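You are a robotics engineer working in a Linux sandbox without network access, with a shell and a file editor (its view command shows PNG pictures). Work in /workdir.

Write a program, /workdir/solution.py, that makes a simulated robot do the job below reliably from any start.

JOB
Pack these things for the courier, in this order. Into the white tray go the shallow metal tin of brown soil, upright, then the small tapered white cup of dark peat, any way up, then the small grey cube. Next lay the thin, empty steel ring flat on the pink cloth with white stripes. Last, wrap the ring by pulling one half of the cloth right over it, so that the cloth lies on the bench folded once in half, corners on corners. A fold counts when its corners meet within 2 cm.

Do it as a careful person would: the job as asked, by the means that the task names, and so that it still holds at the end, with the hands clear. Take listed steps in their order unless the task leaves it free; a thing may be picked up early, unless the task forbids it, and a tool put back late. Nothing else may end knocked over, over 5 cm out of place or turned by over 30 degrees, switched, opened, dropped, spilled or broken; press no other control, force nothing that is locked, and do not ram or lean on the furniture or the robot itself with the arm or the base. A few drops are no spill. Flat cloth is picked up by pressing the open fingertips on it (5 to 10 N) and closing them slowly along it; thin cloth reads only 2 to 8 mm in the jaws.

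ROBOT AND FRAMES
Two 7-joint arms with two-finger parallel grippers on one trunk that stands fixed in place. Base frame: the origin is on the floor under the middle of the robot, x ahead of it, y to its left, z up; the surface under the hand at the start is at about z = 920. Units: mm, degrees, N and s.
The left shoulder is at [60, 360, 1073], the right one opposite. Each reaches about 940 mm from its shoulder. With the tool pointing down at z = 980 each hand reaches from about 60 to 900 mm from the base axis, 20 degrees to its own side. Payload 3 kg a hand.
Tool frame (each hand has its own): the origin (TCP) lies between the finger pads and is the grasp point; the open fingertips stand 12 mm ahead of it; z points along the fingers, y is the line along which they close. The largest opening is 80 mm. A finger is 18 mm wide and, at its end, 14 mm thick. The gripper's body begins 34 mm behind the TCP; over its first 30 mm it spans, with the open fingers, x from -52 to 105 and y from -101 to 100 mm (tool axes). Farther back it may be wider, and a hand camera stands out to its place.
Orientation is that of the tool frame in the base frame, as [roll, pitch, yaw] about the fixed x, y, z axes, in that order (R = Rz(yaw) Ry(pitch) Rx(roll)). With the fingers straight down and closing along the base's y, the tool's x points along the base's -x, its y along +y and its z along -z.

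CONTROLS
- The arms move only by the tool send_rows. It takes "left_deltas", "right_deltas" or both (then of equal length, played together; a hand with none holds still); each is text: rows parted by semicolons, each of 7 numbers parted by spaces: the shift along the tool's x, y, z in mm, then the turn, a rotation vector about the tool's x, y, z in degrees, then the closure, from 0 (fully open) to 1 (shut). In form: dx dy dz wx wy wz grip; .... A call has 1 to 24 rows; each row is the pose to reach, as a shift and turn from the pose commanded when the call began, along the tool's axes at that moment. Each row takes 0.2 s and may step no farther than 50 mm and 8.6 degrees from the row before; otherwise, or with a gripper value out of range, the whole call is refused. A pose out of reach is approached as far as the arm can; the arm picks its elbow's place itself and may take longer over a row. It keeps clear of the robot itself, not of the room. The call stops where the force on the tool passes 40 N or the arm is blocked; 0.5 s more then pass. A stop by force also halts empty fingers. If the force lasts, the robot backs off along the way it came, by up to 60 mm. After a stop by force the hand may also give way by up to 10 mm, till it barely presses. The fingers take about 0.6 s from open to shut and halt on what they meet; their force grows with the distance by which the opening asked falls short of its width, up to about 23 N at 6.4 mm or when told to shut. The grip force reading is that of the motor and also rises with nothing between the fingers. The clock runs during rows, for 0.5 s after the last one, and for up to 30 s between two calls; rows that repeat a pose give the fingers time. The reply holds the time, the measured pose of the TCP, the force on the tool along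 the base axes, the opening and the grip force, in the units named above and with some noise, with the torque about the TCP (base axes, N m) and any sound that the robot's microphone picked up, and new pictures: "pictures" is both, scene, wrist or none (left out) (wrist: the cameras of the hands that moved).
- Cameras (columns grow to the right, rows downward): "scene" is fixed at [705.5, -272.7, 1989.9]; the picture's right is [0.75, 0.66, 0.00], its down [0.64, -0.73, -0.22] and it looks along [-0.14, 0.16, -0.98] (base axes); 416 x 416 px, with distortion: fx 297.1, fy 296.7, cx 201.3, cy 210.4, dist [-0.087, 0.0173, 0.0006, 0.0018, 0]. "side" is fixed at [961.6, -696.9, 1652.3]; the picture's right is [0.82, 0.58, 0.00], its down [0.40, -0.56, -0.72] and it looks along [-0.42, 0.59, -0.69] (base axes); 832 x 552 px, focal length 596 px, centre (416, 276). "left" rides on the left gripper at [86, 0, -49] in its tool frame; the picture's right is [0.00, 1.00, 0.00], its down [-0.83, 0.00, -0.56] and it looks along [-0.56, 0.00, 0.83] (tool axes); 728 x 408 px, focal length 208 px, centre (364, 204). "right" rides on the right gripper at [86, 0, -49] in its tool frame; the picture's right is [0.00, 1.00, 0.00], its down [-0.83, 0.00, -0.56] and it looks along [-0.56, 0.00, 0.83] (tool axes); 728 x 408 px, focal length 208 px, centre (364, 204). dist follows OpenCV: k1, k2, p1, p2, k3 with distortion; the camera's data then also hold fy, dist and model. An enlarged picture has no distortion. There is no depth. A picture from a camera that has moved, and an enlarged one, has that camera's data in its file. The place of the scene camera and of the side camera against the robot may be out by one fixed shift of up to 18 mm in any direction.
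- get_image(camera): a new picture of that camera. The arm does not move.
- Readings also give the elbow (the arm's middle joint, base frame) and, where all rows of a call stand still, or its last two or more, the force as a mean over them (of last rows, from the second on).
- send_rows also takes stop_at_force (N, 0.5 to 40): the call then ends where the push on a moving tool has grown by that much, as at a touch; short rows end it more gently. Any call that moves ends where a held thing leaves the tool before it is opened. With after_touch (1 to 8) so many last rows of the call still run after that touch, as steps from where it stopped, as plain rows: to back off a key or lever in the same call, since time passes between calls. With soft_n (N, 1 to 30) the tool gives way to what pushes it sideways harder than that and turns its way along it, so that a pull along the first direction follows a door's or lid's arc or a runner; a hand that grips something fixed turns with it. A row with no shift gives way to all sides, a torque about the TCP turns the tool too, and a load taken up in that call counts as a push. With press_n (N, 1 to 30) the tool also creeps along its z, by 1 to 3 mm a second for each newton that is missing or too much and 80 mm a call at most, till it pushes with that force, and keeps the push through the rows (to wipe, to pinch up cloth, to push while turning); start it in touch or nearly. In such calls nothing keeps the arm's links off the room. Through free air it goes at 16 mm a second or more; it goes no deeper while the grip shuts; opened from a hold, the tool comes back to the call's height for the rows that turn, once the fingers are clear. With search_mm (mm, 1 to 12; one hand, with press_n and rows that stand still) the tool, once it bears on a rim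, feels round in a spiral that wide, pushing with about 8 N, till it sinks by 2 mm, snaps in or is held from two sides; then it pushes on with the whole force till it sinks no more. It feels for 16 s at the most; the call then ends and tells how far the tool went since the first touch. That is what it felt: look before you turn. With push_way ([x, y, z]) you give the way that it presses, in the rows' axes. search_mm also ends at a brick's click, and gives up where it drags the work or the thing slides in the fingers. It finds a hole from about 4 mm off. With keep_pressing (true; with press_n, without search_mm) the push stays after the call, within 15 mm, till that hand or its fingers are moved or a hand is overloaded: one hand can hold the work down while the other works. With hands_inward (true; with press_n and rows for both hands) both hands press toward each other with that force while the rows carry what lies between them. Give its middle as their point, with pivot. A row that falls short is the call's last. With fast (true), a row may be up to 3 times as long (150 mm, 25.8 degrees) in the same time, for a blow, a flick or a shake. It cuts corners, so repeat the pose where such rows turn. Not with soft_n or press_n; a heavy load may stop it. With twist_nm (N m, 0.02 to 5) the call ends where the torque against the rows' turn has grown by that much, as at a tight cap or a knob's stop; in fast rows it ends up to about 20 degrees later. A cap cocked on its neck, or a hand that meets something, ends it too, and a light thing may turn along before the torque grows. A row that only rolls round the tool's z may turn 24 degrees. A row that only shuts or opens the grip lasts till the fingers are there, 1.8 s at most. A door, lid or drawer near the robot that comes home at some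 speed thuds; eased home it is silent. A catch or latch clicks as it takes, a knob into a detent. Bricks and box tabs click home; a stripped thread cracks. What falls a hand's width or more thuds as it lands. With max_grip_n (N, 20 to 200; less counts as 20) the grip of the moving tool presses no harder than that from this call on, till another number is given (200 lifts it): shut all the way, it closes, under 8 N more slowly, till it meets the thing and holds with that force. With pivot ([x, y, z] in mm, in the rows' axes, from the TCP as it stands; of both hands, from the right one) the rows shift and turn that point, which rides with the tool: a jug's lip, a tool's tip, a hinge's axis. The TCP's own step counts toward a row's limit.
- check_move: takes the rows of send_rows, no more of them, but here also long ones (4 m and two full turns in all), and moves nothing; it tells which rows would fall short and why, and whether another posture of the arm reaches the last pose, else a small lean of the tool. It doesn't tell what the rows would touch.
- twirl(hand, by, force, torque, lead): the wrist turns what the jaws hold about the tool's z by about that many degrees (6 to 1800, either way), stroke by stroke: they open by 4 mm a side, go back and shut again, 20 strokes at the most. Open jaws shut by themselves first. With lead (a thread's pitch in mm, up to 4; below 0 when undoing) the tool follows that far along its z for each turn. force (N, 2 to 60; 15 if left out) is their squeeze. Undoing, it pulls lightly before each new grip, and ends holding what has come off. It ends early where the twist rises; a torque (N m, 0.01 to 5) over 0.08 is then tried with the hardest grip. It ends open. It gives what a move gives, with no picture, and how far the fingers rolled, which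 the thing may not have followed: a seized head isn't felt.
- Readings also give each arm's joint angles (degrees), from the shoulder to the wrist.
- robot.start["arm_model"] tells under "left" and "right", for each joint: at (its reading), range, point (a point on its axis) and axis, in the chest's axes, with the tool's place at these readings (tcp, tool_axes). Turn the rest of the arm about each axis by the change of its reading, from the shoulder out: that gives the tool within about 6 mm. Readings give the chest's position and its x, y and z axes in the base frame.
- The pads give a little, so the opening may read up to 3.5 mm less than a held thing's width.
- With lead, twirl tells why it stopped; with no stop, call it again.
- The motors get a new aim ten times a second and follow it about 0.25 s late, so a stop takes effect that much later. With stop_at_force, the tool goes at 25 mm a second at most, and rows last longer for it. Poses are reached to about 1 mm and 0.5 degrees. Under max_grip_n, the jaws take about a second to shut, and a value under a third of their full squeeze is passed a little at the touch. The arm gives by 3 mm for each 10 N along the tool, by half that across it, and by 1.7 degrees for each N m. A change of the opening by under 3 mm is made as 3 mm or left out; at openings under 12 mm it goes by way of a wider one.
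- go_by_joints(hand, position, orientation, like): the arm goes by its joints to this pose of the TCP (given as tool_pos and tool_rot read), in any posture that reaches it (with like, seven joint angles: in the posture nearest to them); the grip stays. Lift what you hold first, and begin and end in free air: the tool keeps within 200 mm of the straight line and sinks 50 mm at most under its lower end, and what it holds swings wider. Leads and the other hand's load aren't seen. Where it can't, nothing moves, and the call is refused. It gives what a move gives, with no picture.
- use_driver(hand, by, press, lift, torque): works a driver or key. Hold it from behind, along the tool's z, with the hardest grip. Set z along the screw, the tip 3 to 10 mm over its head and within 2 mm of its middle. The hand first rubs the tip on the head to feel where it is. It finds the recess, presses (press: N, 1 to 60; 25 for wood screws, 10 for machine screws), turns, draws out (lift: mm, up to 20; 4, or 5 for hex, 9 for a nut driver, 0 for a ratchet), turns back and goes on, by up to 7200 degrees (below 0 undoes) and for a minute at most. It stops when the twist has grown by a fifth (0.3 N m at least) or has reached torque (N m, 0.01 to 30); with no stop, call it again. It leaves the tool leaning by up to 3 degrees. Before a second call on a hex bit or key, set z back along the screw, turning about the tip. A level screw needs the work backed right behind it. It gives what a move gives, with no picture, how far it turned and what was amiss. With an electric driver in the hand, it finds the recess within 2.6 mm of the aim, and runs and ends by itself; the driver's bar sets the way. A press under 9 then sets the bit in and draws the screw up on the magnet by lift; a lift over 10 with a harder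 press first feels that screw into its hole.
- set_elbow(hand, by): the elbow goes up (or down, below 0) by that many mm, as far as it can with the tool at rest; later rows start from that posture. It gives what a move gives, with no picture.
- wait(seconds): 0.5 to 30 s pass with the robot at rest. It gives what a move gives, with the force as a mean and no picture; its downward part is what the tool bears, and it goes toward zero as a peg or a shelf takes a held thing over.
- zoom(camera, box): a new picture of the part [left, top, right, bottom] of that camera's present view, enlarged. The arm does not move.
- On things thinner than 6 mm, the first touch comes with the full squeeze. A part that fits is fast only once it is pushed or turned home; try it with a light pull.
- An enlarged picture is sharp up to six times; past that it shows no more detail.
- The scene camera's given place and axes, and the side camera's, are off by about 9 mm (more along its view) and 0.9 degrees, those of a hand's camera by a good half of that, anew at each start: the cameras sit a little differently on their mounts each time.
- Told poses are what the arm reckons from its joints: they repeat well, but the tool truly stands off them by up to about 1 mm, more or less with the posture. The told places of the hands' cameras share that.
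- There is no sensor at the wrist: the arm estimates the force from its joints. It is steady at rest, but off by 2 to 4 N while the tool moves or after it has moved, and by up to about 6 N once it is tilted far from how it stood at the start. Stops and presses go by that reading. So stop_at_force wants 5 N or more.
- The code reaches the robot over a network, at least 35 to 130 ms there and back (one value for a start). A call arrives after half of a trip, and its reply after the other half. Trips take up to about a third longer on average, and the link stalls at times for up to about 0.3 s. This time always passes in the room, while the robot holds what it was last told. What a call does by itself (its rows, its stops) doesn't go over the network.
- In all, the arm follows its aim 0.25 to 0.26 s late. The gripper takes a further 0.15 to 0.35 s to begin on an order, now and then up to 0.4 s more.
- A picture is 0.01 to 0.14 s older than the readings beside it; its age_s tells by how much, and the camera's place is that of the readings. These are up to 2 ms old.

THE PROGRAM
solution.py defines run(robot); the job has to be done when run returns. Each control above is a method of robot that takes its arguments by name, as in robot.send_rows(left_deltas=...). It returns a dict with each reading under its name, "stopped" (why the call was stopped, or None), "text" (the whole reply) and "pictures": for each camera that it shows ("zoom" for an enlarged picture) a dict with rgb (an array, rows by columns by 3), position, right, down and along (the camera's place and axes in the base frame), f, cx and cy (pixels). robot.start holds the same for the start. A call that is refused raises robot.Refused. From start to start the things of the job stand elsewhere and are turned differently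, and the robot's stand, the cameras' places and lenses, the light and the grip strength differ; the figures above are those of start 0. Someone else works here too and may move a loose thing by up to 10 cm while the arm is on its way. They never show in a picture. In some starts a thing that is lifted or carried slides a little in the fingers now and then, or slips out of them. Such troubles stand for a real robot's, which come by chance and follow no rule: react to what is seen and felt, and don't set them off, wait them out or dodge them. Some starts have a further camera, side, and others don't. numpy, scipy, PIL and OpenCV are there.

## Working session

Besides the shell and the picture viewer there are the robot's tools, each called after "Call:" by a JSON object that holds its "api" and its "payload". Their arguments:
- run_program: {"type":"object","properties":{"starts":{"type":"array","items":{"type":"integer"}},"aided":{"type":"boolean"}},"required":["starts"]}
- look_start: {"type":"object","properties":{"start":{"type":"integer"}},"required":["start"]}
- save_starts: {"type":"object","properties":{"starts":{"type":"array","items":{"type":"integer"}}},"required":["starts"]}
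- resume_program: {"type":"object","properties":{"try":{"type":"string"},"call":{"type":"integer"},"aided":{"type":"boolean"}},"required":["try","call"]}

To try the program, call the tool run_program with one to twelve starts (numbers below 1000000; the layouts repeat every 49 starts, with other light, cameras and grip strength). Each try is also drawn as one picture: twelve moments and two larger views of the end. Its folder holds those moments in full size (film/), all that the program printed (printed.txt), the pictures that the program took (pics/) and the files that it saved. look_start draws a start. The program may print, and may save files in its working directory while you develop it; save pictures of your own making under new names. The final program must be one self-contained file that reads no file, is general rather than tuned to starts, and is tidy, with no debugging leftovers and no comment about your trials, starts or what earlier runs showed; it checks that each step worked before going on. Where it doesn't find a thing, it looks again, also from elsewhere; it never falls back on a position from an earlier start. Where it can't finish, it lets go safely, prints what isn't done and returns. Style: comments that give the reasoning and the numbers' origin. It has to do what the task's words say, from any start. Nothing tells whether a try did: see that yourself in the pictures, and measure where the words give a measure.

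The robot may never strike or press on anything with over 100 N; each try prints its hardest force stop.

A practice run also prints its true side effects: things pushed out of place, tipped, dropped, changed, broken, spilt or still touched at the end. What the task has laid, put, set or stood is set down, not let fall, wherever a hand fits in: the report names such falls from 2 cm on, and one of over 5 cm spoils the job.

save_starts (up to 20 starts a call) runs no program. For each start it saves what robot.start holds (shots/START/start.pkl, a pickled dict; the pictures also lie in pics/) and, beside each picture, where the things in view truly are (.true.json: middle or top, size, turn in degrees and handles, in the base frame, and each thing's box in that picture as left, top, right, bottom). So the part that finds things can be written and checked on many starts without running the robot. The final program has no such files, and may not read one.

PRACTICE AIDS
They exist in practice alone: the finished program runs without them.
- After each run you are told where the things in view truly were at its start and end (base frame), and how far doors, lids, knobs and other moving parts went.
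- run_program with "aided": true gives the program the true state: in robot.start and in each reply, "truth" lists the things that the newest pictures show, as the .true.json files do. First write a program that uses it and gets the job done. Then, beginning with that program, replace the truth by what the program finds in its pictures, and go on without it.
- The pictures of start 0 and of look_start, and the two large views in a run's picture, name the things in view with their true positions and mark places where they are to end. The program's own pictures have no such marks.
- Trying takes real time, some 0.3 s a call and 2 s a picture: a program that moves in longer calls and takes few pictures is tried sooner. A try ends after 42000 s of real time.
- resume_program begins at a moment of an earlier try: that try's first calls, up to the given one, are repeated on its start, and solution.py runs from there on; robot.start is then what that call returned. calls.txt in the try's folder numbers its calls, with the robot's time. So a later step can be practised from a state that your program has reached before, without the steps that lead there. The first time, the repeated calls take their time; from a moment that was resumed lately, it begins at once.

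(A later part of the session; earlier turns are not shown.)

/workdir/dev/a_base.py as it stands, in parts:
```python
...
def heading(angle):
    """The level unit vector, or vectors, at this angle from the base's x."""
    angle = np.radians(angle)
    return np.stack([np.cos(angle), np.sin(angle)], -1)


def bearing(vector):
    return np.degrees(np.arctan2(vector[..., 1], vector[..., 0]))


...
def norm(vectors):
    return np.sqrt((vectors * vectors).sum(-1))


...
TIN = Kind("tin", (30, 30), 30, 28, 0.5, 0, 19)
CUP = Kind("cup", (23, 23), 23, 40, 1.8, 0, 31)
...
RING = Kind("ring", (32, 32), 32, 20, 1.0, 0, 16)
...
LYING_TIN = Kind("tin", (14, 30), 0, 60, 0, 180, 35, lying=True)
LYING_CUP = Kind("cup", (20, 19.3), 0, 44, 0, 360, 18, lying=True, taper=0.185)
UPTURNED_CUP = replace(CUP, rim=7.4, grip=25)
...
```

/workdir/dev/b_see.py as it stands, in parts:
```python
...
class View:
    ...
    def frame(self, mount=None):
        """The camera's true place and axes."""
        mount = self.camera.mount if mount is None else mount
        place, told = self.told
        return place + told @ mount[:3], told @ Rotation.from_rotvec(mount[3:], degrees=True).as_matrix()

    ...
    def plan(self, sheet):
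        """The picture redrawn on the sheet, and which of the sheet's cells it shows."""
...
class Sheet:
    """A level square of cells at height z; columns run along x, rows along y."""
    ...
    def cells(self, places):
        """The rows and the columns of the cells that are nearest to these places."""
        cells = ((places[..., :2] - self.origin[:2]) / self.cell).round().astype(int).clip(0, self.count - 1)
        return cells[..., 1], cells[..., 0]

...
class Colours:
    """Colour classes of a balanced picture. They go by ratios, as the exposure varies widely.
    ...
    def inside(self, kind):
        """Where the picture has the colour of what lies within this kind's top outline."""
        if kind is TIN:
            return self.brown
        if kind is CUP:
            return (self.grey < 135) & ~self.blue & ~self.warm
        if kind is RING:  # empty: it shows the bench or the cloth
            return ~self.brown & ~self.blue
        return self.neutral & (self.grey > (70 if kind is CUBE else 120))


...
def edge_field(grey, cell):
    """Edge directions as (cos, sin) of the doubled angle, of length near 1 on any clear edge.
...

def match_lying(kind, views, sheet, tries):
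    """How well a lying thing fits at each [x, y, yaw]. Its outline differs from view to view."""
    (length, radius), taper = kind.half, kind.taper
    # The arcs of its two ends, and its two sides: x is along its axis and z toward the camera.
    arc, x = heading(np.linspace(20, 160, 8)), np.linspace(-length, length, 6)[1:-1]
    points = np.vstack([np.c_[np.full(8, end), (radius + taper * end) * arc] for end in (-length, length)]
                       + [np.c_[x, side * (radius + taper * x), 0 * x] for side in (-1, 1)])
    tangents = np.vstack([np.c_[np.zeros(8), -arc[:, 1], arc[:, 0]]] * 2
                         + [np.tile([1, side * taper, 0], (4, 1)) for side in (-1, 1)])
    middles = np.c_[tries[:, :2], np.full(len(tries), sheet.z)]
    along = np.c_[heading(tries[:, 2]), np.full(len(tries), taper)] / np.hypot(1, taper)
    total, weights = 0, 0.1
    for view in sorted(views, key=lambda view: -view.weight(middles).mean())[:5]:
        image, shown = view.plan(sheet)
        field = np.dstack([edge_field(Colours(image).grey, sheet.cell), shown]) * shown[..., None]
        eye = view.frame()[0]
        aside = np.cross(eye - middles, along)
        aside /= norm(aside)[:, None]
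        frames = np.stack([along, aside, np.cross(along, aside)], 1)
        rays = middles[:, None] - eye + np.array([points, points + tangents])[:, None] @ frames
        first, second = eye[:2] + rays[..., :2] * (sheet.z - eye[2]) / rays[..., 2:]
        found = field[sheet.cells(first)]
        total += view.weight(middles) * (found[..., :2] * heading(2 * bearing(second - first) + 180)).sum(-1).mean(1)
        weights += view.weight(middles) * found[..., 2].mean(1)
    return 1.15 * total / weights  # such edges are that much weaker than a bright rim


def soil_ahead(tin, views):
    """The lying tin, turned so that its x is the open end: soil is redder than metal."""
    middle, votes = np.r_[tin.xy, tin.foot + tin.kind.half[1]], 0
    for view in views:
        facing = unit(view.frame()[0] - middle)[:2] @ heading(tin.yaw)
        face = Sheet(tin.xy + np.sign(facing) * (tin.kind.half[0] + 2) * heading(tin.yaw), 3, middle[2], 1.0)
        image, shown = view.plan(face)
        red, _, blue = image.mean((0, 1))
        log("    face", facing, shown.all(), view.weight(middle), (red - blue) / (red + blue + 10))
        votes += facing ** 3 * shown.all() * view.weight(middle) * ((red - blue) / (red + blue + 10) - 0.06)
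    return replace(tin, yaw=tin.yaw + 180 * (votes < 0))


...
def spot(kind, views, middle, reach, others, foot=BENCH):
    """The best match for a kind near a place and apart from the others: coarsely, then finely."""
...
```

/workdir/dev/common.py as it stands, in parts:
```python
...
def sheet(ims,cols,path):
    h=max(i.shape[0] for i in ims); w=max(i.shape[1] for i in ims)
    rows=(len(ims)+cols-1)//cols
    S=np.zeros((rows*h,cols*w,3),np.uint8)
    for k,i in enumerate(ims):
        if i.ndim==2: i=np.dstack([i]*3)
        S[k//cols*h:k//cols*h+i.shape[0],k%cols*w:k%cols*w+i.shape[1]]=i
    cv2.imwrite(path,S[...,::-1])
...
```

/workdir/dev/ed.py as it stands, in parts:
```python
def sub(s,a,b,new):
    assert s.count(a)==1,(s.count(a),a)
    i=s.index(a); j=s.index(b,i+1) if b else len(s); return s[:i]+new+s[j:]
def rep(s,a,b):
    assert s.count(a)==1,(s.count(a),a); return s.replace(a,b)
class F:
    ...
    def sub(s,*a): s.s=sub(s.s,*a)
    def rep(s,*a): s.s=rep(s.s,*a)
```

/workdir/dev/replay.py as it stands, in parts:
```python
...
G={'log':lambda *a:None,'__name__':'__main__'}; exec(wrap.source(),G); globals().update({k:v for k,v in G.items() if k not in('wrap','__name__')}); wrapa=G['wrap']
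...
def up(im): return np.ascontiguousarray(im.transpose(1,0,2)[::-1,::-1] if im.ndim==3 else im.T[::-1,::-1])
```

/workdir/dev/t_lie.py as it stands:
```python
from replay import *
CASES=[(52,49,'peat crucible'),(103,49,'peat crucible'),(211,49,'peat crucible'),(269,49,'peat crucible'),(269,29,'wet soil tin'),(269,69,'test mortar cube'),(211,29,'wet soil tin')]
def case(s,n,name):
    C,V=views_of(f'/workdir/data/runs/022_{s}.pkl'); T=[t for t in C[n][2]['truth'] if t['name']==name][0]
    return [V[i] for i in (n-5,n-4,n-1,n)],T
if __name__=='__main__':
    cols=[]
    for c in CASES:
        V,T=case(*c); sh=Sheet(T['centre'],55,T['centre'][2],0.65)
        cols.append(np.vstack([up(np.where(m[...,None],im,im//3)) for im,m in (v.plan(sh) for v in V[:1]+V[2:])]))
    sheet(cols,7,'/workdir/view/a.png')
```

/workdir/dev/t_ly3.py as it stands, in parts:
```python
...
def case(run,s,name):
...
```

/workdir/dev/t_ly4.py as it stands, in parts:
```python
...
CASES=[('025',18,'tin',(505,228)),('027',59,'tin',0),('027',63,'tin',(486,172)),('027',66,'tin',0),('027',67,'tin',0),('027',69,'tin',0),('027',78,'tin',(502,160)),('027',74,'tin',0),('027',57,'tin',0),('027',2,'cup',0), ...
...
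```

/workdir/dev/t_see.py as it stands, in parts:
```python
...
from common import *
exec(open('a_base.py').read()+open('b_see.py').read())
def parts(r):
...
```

```bash
cd /workdir/dev; diff ../data/bak027/a_base.py a_base.py; cat t_ly5.py; cat ed.py; grep -n "half\[0\]\|taper\|LYING\|lying" d_plan.py e_job.py; ls ../data/runs | tr '\n' ' '; nproc
```

```text
135c135
<     half: tuple  # half of its length and width
---
>     half: tuple  # half of its length and width; the jaws close across the width
141,142c141,142
<     dome: float = 0  # how far its top rises over the outline that is seen from above
<     taper: float = 0  # the angle by which its sides close in along its length
---
>     lying: bool = False  # a round thing on its side, with its open end toward its x
>     taper: float = 0  # by how much its radius then grows for each mm along x
154d153
< LYING_TIN = Kind("tin", (30, 14), 0, 60, 0, 180, 35, dome=18)  # on its side, its open face toward its y
156d154
< LYING_CUP = Kind("cup", (22, 19), 3, 44, 0, 360, 18, dome=24, taper=10)
159a158,162
> # How the tin and the cup may come to rest after a fall.
> LYING_TIN = Kind("tin", (14, 30), 0, 60, 0, 180, 35, lying=True)
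> LYING_CUP = Kind("cup", (20, 19.3), 0, 44, 0, 360, 18, lying=True, taper=0.185)
> UPTURNED_CUP = replace(CUP, rim=7.4, grip=25)
> FALLEN = {TIN: [LYING_TIN], CUP: [LYING_CUP, UPTURNED_CUP]}
196,199c199
<         (x, y), normals = np.vstack(points).T, np.concatenate(normals)
<         y = y * (1 - np.tan(np.radians(self.kind.taper)) * x / self.kind.half[1])
<         normals = normals - self.kind.taper * np.sin(np.radians(normals))
<         return np.c_[x, y] @ spin(self.yaw).T, normals + self.yaw
---
>         return np.vstack(points) @ spin(self.yaw).T, np.concatenate(normals) + self.yaw
238,240c238
<         cells = ((points[..., :2] - self.sheet.origin[:2]) / self.sheet.cell).round().astype(int)
<         cells = cells.clip(0, self.sheet.count - 1)
<         return corner_gap(self.distance[cells[..., 1], cells[..., 0]], points[..., 2] - BENCH - self.height)
---
>         return corner_gap(self.distance[self.sheet.cells(points)], points[..., 2] - BENCH - self.height)
from t_ly3 import *
from t_ly4 import CASES
import t_lie
def work(c):
    if c[0]=='022':
        V,T=t_lie.case(c[1],49,'peat crucible'); O=[]; p=np.array(T['centre'][:2])+(23,-31); t=np.array(T['centre'][:2])
    else: V,T,O,p=case(*c[:3]); t=np.array(c[3] or T['centre'][:2])
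    L=[]
    for kind in FALLEN[{'tin':TIN,'cup':CUP}[c[2]]]:
      L.append('\n    lying' if kind.lying else '\n    upturned')
      for n in(2,4,8):
        if n>len(V): break
        t0=time.time(); a=spot(kind,V[:n],p,190,O); dt=time.time()-t0; b=spot(kind,V[:n],p,190,O+[Thing(Kind('x',(30,30),30,1,0,0),t)])
        L.append('n%d %.2f %s false %.2f'%(n,a.score,np.r_[a.xy-t,a.yaw].round().astype(int),b.score))
    return '%s %s yaw %s tilt %s (%.0fs) %s'%(c[1],c[2],T['yaw'],T['tilt'],dt,' | '.join(L))
if __name__=='__main__':
    from multiprocessing import Pool
    print(*Pool(4).map(work,CASES+[('022',s,'cup') for s in(52,103,211,269)],1),sep='\n')
def sub(s,a,b,new):
    assert s.count(a)==1,(s.count(a),a)
    i=s.index(a); j=s.index(b,i+1) if b else len(s); return s[:i]+new+s[j:]
def rep(s,a,b):
    assert s.count(a)==1,(s.count(a),a); return s.replace(a,b)
class F:
    def __init__(s,n): s.n='/workdir/dev/'+n; s.s=open(s.n).read()
    def __enter__(s): return s
    def __exit__(s,t,*a):
        if t is None: open(s.n,'w').write(s.s)
    def sub(s,*a): s.s=sub(s.s,*a)
    def rep(s,*a): s.s=rep(s.s,*a)
d_plan.py:41:    # the jaws then turn it square. A lying cup is taken across its axis, so that it can't roll off.
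d_plan.py:43:        sides = range(0, 360, 180 if kind.taper else 90)
d_plan.py:46:        width = 2 * (kind.half[0] / np.cos(slant) + (abs(offset) + 9) * np.tan(slant))
d_plan.py:50:        width, costs = np.full(len(yaw), 2 * kind.half[0]), abs(offset)
d_plan.py:85:    poses = np.tile(opened(grip, 2 * thing.kind.half[0] + 10), (len(turn), 1))
d_plan.py:114:    """The hand, the grip and the pose for standing a lying tin up at a place.
d_plan.py:201:    room = np.subtract(TRAY.half, TRAY_WALL + kind.half[0] + 5)
d_plan.py:267:        return self.middle + (RING.half[0] + 10) * self.way
e_job.py:137:            for shape in (CUP, LYING_CUP) if kind == CUP else (kind,):  # a cup that falls may topple
e_job.py:139:                log("  search", kind.name, shape.taper, thing.xy, thing.score)
e_job.py:144:        if kind == TIN and places and (tin := lying_tin(views, places[0], self.things.values())):
e_job.py:146:        # A lying cup shows little of its white outline on the cloth, and less still in the tray.
e_job.py:150:        if kind == CUP and places and TRAY in self.things and self.things[TRAY].beside(places[0]) < CUP.half[0]:
e_job.py:151:            thing = spot(LYING_CUP, views[:4], self.things[TRAY].xy, 55, self.things.values(), TRAY_FLOOR)
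e_job.py:164:        return thing.kind is not LYING_TIN and self.things[TRAY].beside(thing.points()).max() < 0
e_job.py:191:        self.go({hand: at_height(grip, BENCH + LYING_TIN.height + HOVER)})
e_job.py:193:            self.take(hand, LYING_TIN, grip)
e_job.py:194:        self.unload(hand, LYING_TIN, end)
e_job.py:207:            if planned.kind is LYING_TIN:
e_job.py:225:            # The plan leaves room for small shifts. A lying cup's yaw is known only to 10 degrees.
e_job.py:226:            if norm(shift[:2]) < 8 and abs(shift[3]) < 8 + thing.kind.taper:
e_job.py:237:        if not -8 < width - 2 * kind.half[0] < 4:
e_job.py:244:        if self.rig.width(hand) < kind.half[0]:
e_job.py:276:            if rig.width(hand) < kind.half[0]:
e_job.py:298:        if rig.load[hand] is not None and rig.width(hand) > kind.half[0]:
e_job.py:303:            if rig.width(hand) > kind.half[0] and rig.pose[hand][2] > pose[2] + 18:
e_job.py:307:        if rig.width(hand) < kind.half[0]:  # empty jaws open only once they are clear of the thing
e_job.py:329:                if self.rig.load[hand] is None or self.rig.width(hand) > kind.half[0]:  # it did not just slip
008_1.pkl 012_0.pkl 012_23.pkl 012_34.pkl 013_0.pkl 013_12.pkl 013_16.pkl 013_34.pkl 018_114.pkl 018_246.pkl 018_76.pkl 018_83.pkl 018_88.pkl 018_98.pkl 020_101.pkl 020_11.pkl 020_137.pkl 020_21.pkl 020_27.pkl 020_35.pkl 020_4.pkl 020_58.pkl 020_64.pkl 020_72.pkl 020_73.pkl 020_87.pkl 021_72.pkl 022_103.pkl 022_156.pkl 022_2.pkl 022_211.pkl 022_269.pkl 022_52.pkl 023_13.pkl 023_19.pkl 023_6.pkl 025_10.pkl 025_14.pkl 025_17.pkl 025_18.pkl 025_20.pkl 025_25.pkl 025_29.pkl 025_31.pkl 025_33.pkl 025_36.pkl 025_37.pkl 025_8.pkl 027_2.pkl 027_5.pkl 027_57.pkl 027_59.pkl 027_63.pkl 027_66.pkl 027_67.pkl 027_69.pkl 027_74.pkl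 027_78.pkl 027_80.pkl 027_82.pkl 2
```

```bash
cd /workdir/dev; cat t_ly3.py t_ly4.py; OMP_NUM_THREADS=1 timeout 550 python t_ly5.py 2>&1 | grep -v "face" | cut -c1-220
```

```text
from replay import *
import sys,time,functools
NAME={'tin':'wet soil tin','cup':'peat crucible'}
CASES=[('025',18,'tin'),('027',59,'tin'),('027',63,'tin'),('027',66,'tin'),('027',67,'tin'),('027',69,'tin'),('027',78,'tin'),('027',74,'tin'),('027',57,'tin'),('027',2,'cup'),('027',5,'cup'),('027',80,'cup'),('027',82,'cup')]
def case(run,s,name):
    C,V=views_of(f'/workdir/data/runs/{run}_{s}.pkl')
    # the first search: the first look from z=1150 on
    looks=[]
    for n,c in enumerate(C):
        if c[0]=='send_rows': z=max(c[2]['left_tool_pos'][2]*(abs(c[2]['left_tool_pos'][2]-1150)<6),c[2]['right_tool_pos'][2]*(abs(c[2]['right_tool_pos'][2]-1150)<6))
        if c[0]=='get_image' and n>12:
            if z: looks.append(n)
            elif looks: break
    T={}
    for n in range(looks[-1]+2):
        for t in C[n][2].get('truth',[]): T[t['name']]=t
    others=[Thing(k,np.array(T[n]['centre'][:2]),T[n]['yaw']) for k,n in((TIN,'wet soil tin'),(CUP,'peat crucible'),(CUBE,'test mortar cube'),(RING,'specimen ring'),(TRAY,'sample tray')) if k.name!=name]
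    drop=[c[2] for c in C[:looks[0]] if c[0]=='send_rows'][-2]
    return [V[i] for n in looks for i in (n,n+1)],T[NAME[name]],others,np.array(drop['left_tool_pos'][:2])
if __name__=='__main__':
    cols=[]
    for c in CASES:
        V,T,O,p=case(*c); print(c,len(V)//2,T['centre'],T['yaw'],T['tilt'],p)
        sh=Sheet(T['centre'],55,T['centre'][2],0.65); H=[v for v in V if v.told[0][2]<1500]; H=(H[:2]+sorted(H[2:],key=lambda v:-v.weight(np.array(T['centre'])))[:1]+H)[:3]
        cols.append(np.vstack([up(np.where(m[...,None],im,im//3)) for im,m in (v.plan(sh) for v in H)]))
    sheet(cols,7,'/workdir/view/a.png')
from t_ly3 import *
CASES=[('025',18,'tin',(505,228)),('027',59,'tin',0),('027',63,'tin',(486,172)),('027',66,'tin',0),('027',67,'tin',0),('027',69,'tin',0),('027',78,'tin',(502,160)),('027',74,'tin',0),('027',57,'tin',0),('027',2,'cup',0),('027',5,'cup',0),('027',80,'cup',0),('027',82,'cup',0)]
SH={'tin':(14,30,0),'cup':(20,19.3,10.5)}
def fit(shape,views,sheet,tries):
    length,radius,taper=shape; slope=np.tan(np.radians(taper))
    arc=heading(np.linspace(-70,70,8)); x=np.linspace(-length,length,6)[1:-1]
    pts=np.vstack([np.c_[np.full(8,e),(radius+slope*e)*arc[:,::-1]] for e in(-length,length)]+[np.c_[x,s*(radius+slope*x),0*x] for s in(-1,1)])
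    tan=np.vstack([np.c_[np.zeros(8),arc*(1,-1)]]*2+[np.tile([1,s*slope,0],(4,1)) for s in(-1,1)])
    middle=np.c_[tries[:,:2],np.full(len(tries),sheet.z)]
    along=np.c_[heading(tries[:,2]),np.full(len(tries),slope)]/np.hypot(1,slope)
    total=weights=0
    for view in views:
        image,shown=view.plan(sheet)
        if not shown.any(): continue
        field=np.dstack([edge_field(Colours(image).grey,sheet.cell)*shown[...,None],shown])
        eye=view.frame()[0]; aside=np.cross(eye-middle,along); aside/=norm(aside)[:,None]
        frames=np.stack([along,aside,np.cross(along,aside)],1)
        rays=middle[:,None]+np.array([pts,pts+tan])[:,None]@frames-eye
        a,b=eye[:2]+rays[...,:2]*(sheet.z-eye[2])/rays[...,2:]
        c,r=((a-sheet.origin[:2])/sheet.cell).round().astype(int).clip(0,sheet.count-1).transpose(2,0,1)
        s=field[r,c]; w=view.weight(middle)
        total=total-w*(s[...,:2]*heading(2*bearing(b-a))).sum(-1).mean(1); weights=weights+w*s[...,2].mean(1)
    return total/(weights+0.1)
def find(name,views,mid,others,reach=190):
    kind={'tin':LYING_TIN,'cup':LYING_CUP}[name]
    origin,scores,yaws=match(kind,views,mid,reach,2.0,np.arange(0,kind.period,6),BENCH)
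    places=origin+2*np.indices(scores.shape).T
    for o in others:
        if o.kind is not TRAY: scores[o.beside(places)<5]=0
    peaks=np.argwhere((scores==cv2.dilate(scores,np.ones((11,11),np.uint8)))&(scores>0.05)); out=[]
    for rank,(r,c) in enumerate(sorted(peaks,key=lambda p:-scores[tuple(p)])[:20]):
        best=np.r_[places[r,c],0]
        for cell,span,turns in((2.0,np.arange(-12,13,3),np.arange(0,kind.period,10)),(1.0,np.arange(-3,4),np.arange(-8,9,2))):
            tries=best+grid(span,span,turns); s=fit(SH[name],views,Sheet(best,80,BENCH+2+SH[name][1],cell),tries); best=tries[s.argmax()]
        out.append((s.max(),rank,best))
    return sorted(out,key=lambda o:-o[0])
def work(c):
    V,T,O,p=case(*c[:3]); t=np.array(c[3] or T['centre'][:2]); L=[]
    for n in(2,4,8):
        if n>len(V): break
        t0=time.time(); out=find(c[2],V[:n],p,O); good=[o for o in out if norm(o[2][:2]-t)<10]; bad=[o for o in out if norm(o[2][:2]-t)>25]
        L.append('n%d true %s false %.2f'%(n,'%.2f r%d %s'%(good[0][0],good[0][1],(good[0][2]-np.r_[t,0]).round().astype(int)) if good else '-',bad[0][0] if bad else 0))
    return '%s %s yaw %s tilt %s | %s (%.0fs)'%(c[1],c[2],T['yaw'],T['tilt'],' | '.join(L),time.time()-t0)
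if __name__=='__main__':
    from multiprocessing import Pool
    print(*Pool(4).map(work,CASES),sep='\n')
18 tin yaw -90.0 tilt 90 (6s) 
    lying | n2 0.67 [  0  -1 180] false 0.37 | n4 0.71 [  0  -1 180] false 0.35 | n8 0.61 [ -2   0 180] false 0.45
59 tin yaw -135.0 tilt 90 (6s) 
    lying | n2 0.43 [  1   0 315] false 0.37 | n4 0.47 [  1   0 315] false 0.40 | n8 0.51 [  0   1 315] false 0.40
63 tin yaw -87.0 tilt 0 (5s) 
    lying | n2 0.69 [  0   0 354] false 0.34 | n4 0.72 [  0   0 354] false 0.36 | n8 0.75 [ 0 -1 -6] false 0.38
66 tin yaw -170.0 tilt 90 (3s) 
    lying | n2 0.67 [  2  -2 279] false 0.37 | n4 0.67 [  2  -1 282] false 0.31 | n8 0.68 [  2  -1 279] false 0.37
67 tin yaw 72.0 tilt 90 (5s) 
    lying | n2 0.61 [ -1  -1 342] false 0.35 | n4 0.57 [  0  -1 342] false 0.31 | n8 0.61 [ -1  -1 342] false 0.35
69 tin yaw -93.0 tilt 90 (4s) 
    lying | n2 0.51 [  3   0 354] false 0.39 | n4 0.48 [ 4 -1 -6] false 0.38 | n8 0.55 [ 2 -1 -3] false 0.41
78 tin yaw 103.0 tilt 0 (5s) 
    lying | n2 0.60 [  0   0 354] false 0.44 | n4 0.71 [  0   0 354] false 0.36 | n8 0.70 [  0   0 174] false 0.36
74 tin yaw 127.0 tilt 0 (5s) 
    lying | n2 0.39 [178  81  87] false 0.39 | n4 0.35 [-18  44  90] false 0.35 | n8 0.43 [ 160 -171  276] false 0.43
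57 tin yaw 46.0 tilt 33 (5s) 
    lying | n2 0.43 [ 1  1 -3] false 0.40 | n4 0.44 [ 165 -178    0] false 0.44 | n8 0.52 [ 165 -178    0] false 0.52
2 cup yaw -151.0 tilt 180 (0s) 
    lying | n2 0.44 [  4 -63  84] false 0.44 | n4 0.50 [-18  96 267] false 0.50 | n8 0.42 [-140  -54   81] false 0.42 | 
    upturned | n2 0.45 [2 0 0] false 0.27 | n4 0.47 [ 1 -1  0] false 0.26 | n8 0.48 [1 0 0] false 0.19
5 cup yaw 58.0 tilt 79 (0s) 
    lying | n2 0.67 [ -2   0 150] false 0.43 | 
    upturned | n2 0.39 [ 4 -5  0] false 0.28
80 cup yaw -175.0 tilt 79 (0s) 
    lying | n2 0.44 [189  65   0] false 0.44 | n4 0.49 [-2  0 87] false 0.48 | n8 0.57 [-2  0 87] false 0.48 | 
    upturned | n2 0.40 [-37  -8   0] false 0.40 | n4 0.30 [ 69 -13   0] false 0.30 | n8 0.20 [-3  3  0] false 0.18
82 cup yaw -171.0 tilt 79 (0s) 
    lying | n2 0.53 [ -1  -2 102] false 0.46 | 
    upturned | n2 0.36 [-164   90    0] false 0.36
52 cup yaw 140.0 tilt 79 (0s) 
    lying | n2 0.62 [ 1  0 42] false 0.39 | n4 0.64 [ 1  0 39] false 0.39 | 
    upturned | n2 0.35 [77 82  0] false 0.35 | n4 0.29 [-4 -2  0] false 0.20
103 cup yaw -165.0 tilt 79 (0s) 
    lying | n2 0.54 [ -1  -1 135] false 0.45 | n4 0.61 [  0  -1 135] false 0.42 | 
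    upturned | n2 0.31 [-66  72   0] false 0.31 | n4 0.29 [-66  71   0] false 0.29
211 cup yaw -36.0 tilt 79 (0s) 
    lying | n2 0.64 [ -1   0 201] false 0.45 | n4 0.71 [ -1   0 204] false 0.42 | 
    upturned | n2 0.31 [5 6 0] false 0.31 | n4 0.30 [63 58  0] false 0.30
269 cup yaw -158.0 tilt 79 (0s) 
    lying | n2 0.43 [168  62 162] false 0.43 | n4 0.43 [153 162  78] false 0.43 | 
    upturned | n2 0.38 [-80 -10   0] false 0.38 | n4 0.41 [-85  23   0] false 0.41
```

```bash
cd /workdir/dev; cat replay.py | head -40; cat > /tmp/p.py <<'E'
from ed import *
with F('a_base.py') as f:
    f.rep("FALLEN = {TIN: [LYING_TIN], CUP: [LYING_CUP, UPTURNED_CUP]}","SHAPES = {TIN: [TIN, LYING_TIN], CUP: [CUP, LYING_CUP, UPTURNED_CUP]}")
with F('b_see.py') as f:
    f.rep("""        if kind is RING:  # empty: it shows the bench or the cloth
""","""        if kind is LYING_TIN:  # its side mirrors the room
            return ~self.pink & ~self.blue & (self.grey > 60)
        if kind is RING:  # empty: it shows the bench or the cloth
""")
    f.sub("def match_lying(","def soil_ahead(",'''def match_lying(kind, views, sheet, tries):
    """How well a lying thing fits at each [x, y, yaw]. Its outline differs from view to view."""
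    (length, radius), taper = kind.half, kind.taper
    # The arcs of its two ends, its two sides and then its back: x is along its axis, z toward the camera.
    arc, x = heading(np.linspace(20, 160, 8)), np.linspace(-length, length, 6)[1:-1]
    points = np.vstack([np.c_[np.full(8, end), (radius + taper * end) * arc] for end in (-length, length)]
                       + [np.c_[x, side * (radius + taper * x), 0 * x] for side in (-1, 1)])
    tangents = np.vstack([np.c_[np.zeros(8), -arc[:, 1], arc[:, 0]]] * 2
                         + [np.tile([1, side * taper, 0], (4, 1)) for side in (-1, 1)])
    back = np.vstack([np.c_[np.full(4, end / 2), radius * arc[2:6]] for end in (-length, length)])
    middles = np.c_[tries[:, :2], np.full(len(tries), sheet.z)]
    along = np.c_[heading(tries[:, 2]), np.full(len(tries), taper)] / np.hypot(1, taper)
    edges, coloured, weights = 0, 0, 0.1
    for view in sorted(views, key=lambda view: -view.weight(middles).mean())[:5]:
        image, shown = view.plan(sheet)
        colours, eye, weight = Colours(image), view.frame()[0], view.weight(middles)
        aside = np.cross(eye - middles, along)
        aside /= norm(aside)[:, None]
        frames = np.stack([along, aside, np.cross(along, aside)], 1)
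        rays = [middles[:, None] - eye + part @ frames for part in (points, points + tangents, back)]
        first, second, third = (eye[:2] + ray[..., :2] * (sheet.z - eye[2]) / ray[..., 2:] for ray in rays)
        field = (edge_field(colours.grey, sheet.cell) * shown[..., None])[sheet.cells(first)]
        edges += weight * (field * heading(2 * bearing(second - first) + 180)).sum(-1).mean(1)
        coloured += weight * (colours.inside(kind) & shown)[sheet.cells(third)].mean(1)
        weights += weight * shown[sheet.cells(first)].mean(1)
    # Such edges are weaker than a bright rim, by a factor of about 1.15.
    return 1.15 * edges / weights * np.minimum(coloured / weights / 0.8, 1)


''')
E
PYTHONPATH=. python /tmp/p.py; sed -i "s/FALLEN\[{'tin':TIN,'cup':CUP}\[c\[2\]\]\]/SHAPES[{'tin':TIN,'cup':CUP}[c[2]]][1:]/; s/Pool(4)/Pool(2)/" t_ly5.py; OMP_NUM_THREADS=1 timeout 570 python t_ly5.py 2>&1 | grep -v "face" | cut -c1-220
```

```text
"""Offline: rebuild calibrated views for each picture of a recorded run."""
import pickle, numpy as np, cv2, wrap
from common import sheet
G={'log':lambda *a:None,'__name__':'__main__'}; exec(wrap.source(),G); globals().update({k:v for k,v in G.items() if k not in('wrap','__name__')}); wrapa=G['wrap']
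np.set_printoptions(precision=1,suppress=True,linewidth=200)
def views_of(path):
    C=pickle.load(open(path,'rb'))
    class R: start=C[0][2]
    rig=Rig(R); V={}
    first=[rig.view(h,C[0][2]['pictures'][h]) for h in HANDS]
    for n,(name,k,r) in enumerate(C):
        if 'left_tool_pos' in r: rig.note(r)
        if name=='get_image' and k['camera'] in HANDS: V[n]=rig.view(k['camera'],r['pictures'][k['camera']])
        if name=='zoom': V[n]=View(rig.cameras[k['camera']],r['pictures']['zoom'],rig.parts())
        if n==9:
            S=first+list(V.values()); calibrate(S,pink_corners(S,AREA_MIDDLE,AREA_HALF,3).mean(0))
    return C,V
def up(im): return np.ascontiguousarray(im.transpose(1,0,2)[::-1,::-1] if im.ndim==3 else im.T[::-1,::-1])
18 tin yaw -90.0 tilt 90 (3s) 
    lying | n2 0.67 [  0  -1 180] false 0.37 | n4 0.71 [  0  -1 180] false 0.30 | n8 0.61 [ -2   0 180] false 0.35
59 tin yaw -135.0 tilt 90 (3s) 
    lying | n2 0.43 [  1   0 315] false 0.36 | n4 0.47 [  1   0 315] false 0.32 | n8 0.51 [  0   1 315] false 0.38
63 tin yaw -87.0 tilt 0 (2s) 
    lying | n2 0.60 [  0   0 354] false 0.33 | n4 0.72 [  0   0 354] false 0.30 | n8 0.75 [ 0 -1 -6] false 0.36
66 tin yaw -170.0 tilt 90 (2s) 
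    lying | n2 0.67 [  2  -2 279] false 0.37 | n4 0.67 [  2  -1 282] false 0.26 | n8 0.68 [  2  -1 279] false 0.29
67 tin yaw 72.0 tilt 90 (2s) 
    lying | n2 0.60 [ -1  -1 342] false 0.28 | n4 0.57 [  0  -1 342] false 0.25 | n8 0.61 [ -1  -1 342] false 0.30
69 tin yaw -93.0 tilt 90 (3s) 
    lying | n2 0.51 [  3   0 354] false 0.39 | n4 0.48 [ 4 -1 -6] false 0.38 | n8 0.55 [ 1  0 -3] false 0.41
78 tin yaw 103.0 tilt 0 (2s) 
    lying | n2 0.60 [  0   0 354] false 0.42 | n4 0.71 [  0   0 354] false 0.27 | n8 0.70 [  0   0 174] false 0.30
74 tin yaw 127.0 tilt 0 (3s) 
    lying | n2 0.38 [190  79  78] false 0.38 | n4 0.33 [179  80  87] false 0.33 | n8 0.31 [179  80  87] false 0.31
57 tin yaw 46.0 tilt 33 (2s) 
    lying | n2 0.40 [-51  73  -3] false 0.40 | n4 0.33 [ 14 112  90] false 0.33 | n8 0.36 [ 13 119 111] false 0.36
2 cup yaw -151.0 tilt 180 (0s) 
    lying | n2 0.35 [-39 288 300] false 0.35 | n4 0.41 [-39 288 300] false 0.41 | n8 0.33 [ 4 -1 78] false 0.30 | 
    upturned | n2 0.45 [2 0 0] false 0.27 | n4 0.47 [ 1 -1  0] false 0.26 | n8 0.48 [1 0 0] false 0.19
5 cup yaw 58.0 tilt 79 (0s) 
    lying | n2 0.67 [ -2   0 150] false 0.43 | 
    upturned | n2 0.39 [ 4 -5  0] false 0.28
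80 cup yaw -175.0 tilt 79 (0s) 
    lying | n2 0.45 [-2  0 87] false 0.38 | n4 0.49 [-2  0 87] false 0.48 | n8 0.57 [-2  0 87] false 0.39 | 
    upturned | n2 0.40 [-37  -8   0] false 0.40 | n4 0.30 [ 69 -13   0] false 0.30 | n8 0.20 [-3  3  0] false 0.18
82 cup yaw -171.0 tilt 79 (0s) 
    lying | n2 0.53 [ -1  -2 102] false 0.46 | 
    upturned | n2 0.36 [-164   90    0] false 0.36
52 cup yaw 140.0 tilt 79 (0s) 
    lying | n2 0.62 [ 1  0 42] false 0.35 | n4 0.64 [ 1  0 39] false 0.32 | 
    upturned | n2 0.35 [77 82  0] false 0.35 | n4 0.29 [-4 -2  0] false 0.20
103 cup yaw -165.0 tilt 79 (0s) 
    lying | n2 0.54 [ -1  -1 135] false 0.45 | n4 0.61 [  0  -1 135] false 0.40 | 
    upturned | n2 0.31 [-66  72   0] false 0.31 | n4 0.29 [-66  71   0] false 0.29
211 cup yaw -36.0 tilt 79 (0s) 
    lying | n2 0.64 [ -1   0 201] false 0.45 | n4 0.71 [ -1   0 204] false 0.40 | 
    upturned | n2 0.31 [5 6 0] false 0.31 | n4 0.30 [63 58  0] false 0.30
269 cup yaw -158.0 tilt 79 (0s) 
    lying | n2 0.38 [-84  12 198] false 0.38 | n4 0.41 [-83  16   6] false 0.41 | 
    upturned | n2 0.38 [-80 -10   0] false 0.38 | n4 0.41 [-85  23   0] false 0.41
```

```bash
cd /workdir/dev; cat > t_ly6.py <<'E'
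from t_ly3 import *
import replay
from t_ly4 import CASES
replay.G['log']=lambda *a: print(*[('%.2f'%x if isinstance(x,float) else x) for x in a])
cols=[]
for c in CASES[:7]:
    V,T,O,p=case(*c[:3]); t=np.array(c[3] or T['centre'][:2]); print(c)
    a=spot(LYING_TIN,V[:8],t,20,O)
    sh=Sheet(a.xy,55,BENCH+31,0.65); H=[v for v in V[:8] if v.told[0][2]<1500][:4]; ims=[]
    for v in H:
        im,m=v.plan(sh); im=np.where(m[...,None],im,im//3).copy(); n=sh.count//2
        cv2.arrowedLine(im,(n,n),tuple((n+70*heading(a.yaw)).astype(int).tolist()),(255,0,0),1); ims.append(up(im))
    while len(ims)<4: ims.append(0*ims[0])
    cols.append(np.vstack(ims))
sheet(cols,7,'/workdir/view/a.png')
E
OMP_NUM_THREADS=2 python t_ly6.py
```

```text
calibrated 0.85 [ -1.   -2.5   2.3   0.6  -0.2   0.5   1.7  -1.3  -3.2  -0.2  -0.    0.    8.8 -18.5  -5.3  -0.3   1.6   0.   -0.    0.   -0.1   0.1  -0.1   0.1  -0. ]
('025', 18, 'tin', (505, 228))
    face 0.09 True 0.56 -0.01
    face -0.02 False 0.63 -0.00
    face 0.19 True 0.52 -0.00
    face -0.02 False 0.63 0.00
    face -0.15 True 0.40 0.01
    face -0.02 True 0.65 0.00
    face -0.28 True 0.28 0.10
    face -0.02 True 0.59 -0.01
calibrated 0.90 [  2.2   1.6  -5.1  -0.1   0.1  -0.1  -0.7  -4.1  -0.3   0.    0.1  -0.9  -0.9  -3.1 -12.7   0.3  -1.1  -0.1  -0.    0.1  -0.1  -0.1   0.   -0.1   0.3  -0.   -0.1]
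('027', 59, 'tin', 0)
    face 0.28 True 0.47 -0.01
    face -0.36 True 0.40 0.13
    face 0.29 True 0.45 -0.01
    face -0.36 True 0.40 0.15
    face 0.61 False 0.27 -0.01
    face -0.36 True 0.43 0.13
    face 0.09 True 0.23 -0.01
    face -0.36 True 0.45 0.13
calibrated 0.91 [ -0.   -3.   -7.2   0.2   0.6   0.2   1.1   0.2   1.8   0.2   0.2   0.1 -17.4  -3.6   0.1   0.5   0.7  -0.3   0.    0.1  -0.2  -0.    0.2  -0.2   0.2   0.1  -0.2]
('027', 63, 'tin', (486, 172))
    face -0.08 True 0.51 -0.02
    face 0.05 False 0.64 0.02
    face 0.02 True 0.48 -0.02
    face 0.05 False 0.64 -0.01
    face -0.13 True 0.31 0.08
    face 0.05 True 0.65 -0.01
    face -0.20 True 0.36 -0.00
    face 0.05 False 0.57 0.00
calibrated 0.86 [  0.2  -0.4   7.   -0.   -0.1   0.   -2.1   4.   -0.2  -0.   -0.1   0.1 -11.    2.1  -1.4   0.3   0.1   0.    0.2  -0.1  -0.2   0.3  -0.1  -0.2   0.4  -0.1  -0.2]
('027', 66, 'tin', 0)
    face 0.02 True 0.57 -0.02
    face -0.26 False 0.55 0.16
    face 0.12 True 0.57 -0.05
    face -0.26 False 0.55 0.03
    face 0.43 True 0.42 -0.12
    face -0.26 True 0.54 0.15
    face -0.53 True 0.32 0.20
    face -0.26 True 0.57 0.14
calibrated 0.84 [  2.6   1.8  -6.6   0.3   0.4   0.2  -5.3   3.4  -9.6  -0.3   0.6  -0.  -12.6  -1.1   9.4  -0.   -0.5   0.4  -0.1  -0.   -0.2   0.2  -0.1   0.1   0.2  -0.1]
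('027', 67, 'tin', 0)
    face 0.11 True 0.46 -0.01
    face -0.03 False 0.41 -0.02
    face 0.06 True 0.51 -0.02
    face -0.03 False 0.41 -0.00
    face 0.22 True 0.49 0.00
    face -0.03 True 0.42 -0.03
    face 0.03 True 0.15 -0.10
    face -0.03 False 0.35 0.00
calibrated 0.88 [-2.   4.3 -9.9 -0.1  0.3 -0.6  0.9  4.3  2.5 -0.   0.6 -0.1 -4.1  3.   9.8  0.5 -0.6  0.4  0.1 -0.  -0.1  0.1  0.  -0.1  0.2 -0.  -0.1]
('027', 69, 'tin', 0)
    face -0.28 True 0.45 -0.01
    face 0.16 False 0.68 0.02
    face -0.20 True 0.47 -0.01
    face 0.16 False 0.68 0.02
    face -0.40 False 0.28 -0.03
    face 0.16 True 0.68 0.01
    face -0.46 True 0.23 -0.01
    face 0.16 True 0.74 0.01
calibrated 0.83 [ -4.7  -1.2   1.3   0.1   0.5  -0.   -2.3   1.6   0.4  -0.6  -0.    0.2 -21.2   6.   -7.9   1.1   0.2  -0.7  -0.1   0.   -0.1  -0.    0.1   0.1   0.1  -0.1]
('027', 78, 'tin', (502, 160))
    face -0.08 True 0.55 -0.01
    face -0.13 False 0.44 0.06
    face 0.01 True 0.53 -0.01
    face -0.13 False 0.44 0.06
    face -0.20 True 0.29 0.05
    face -0.13 False 0.39 0.00
    face -0.27 True 0.37 0.09
    face -0.13 True 0.44 0.07
```

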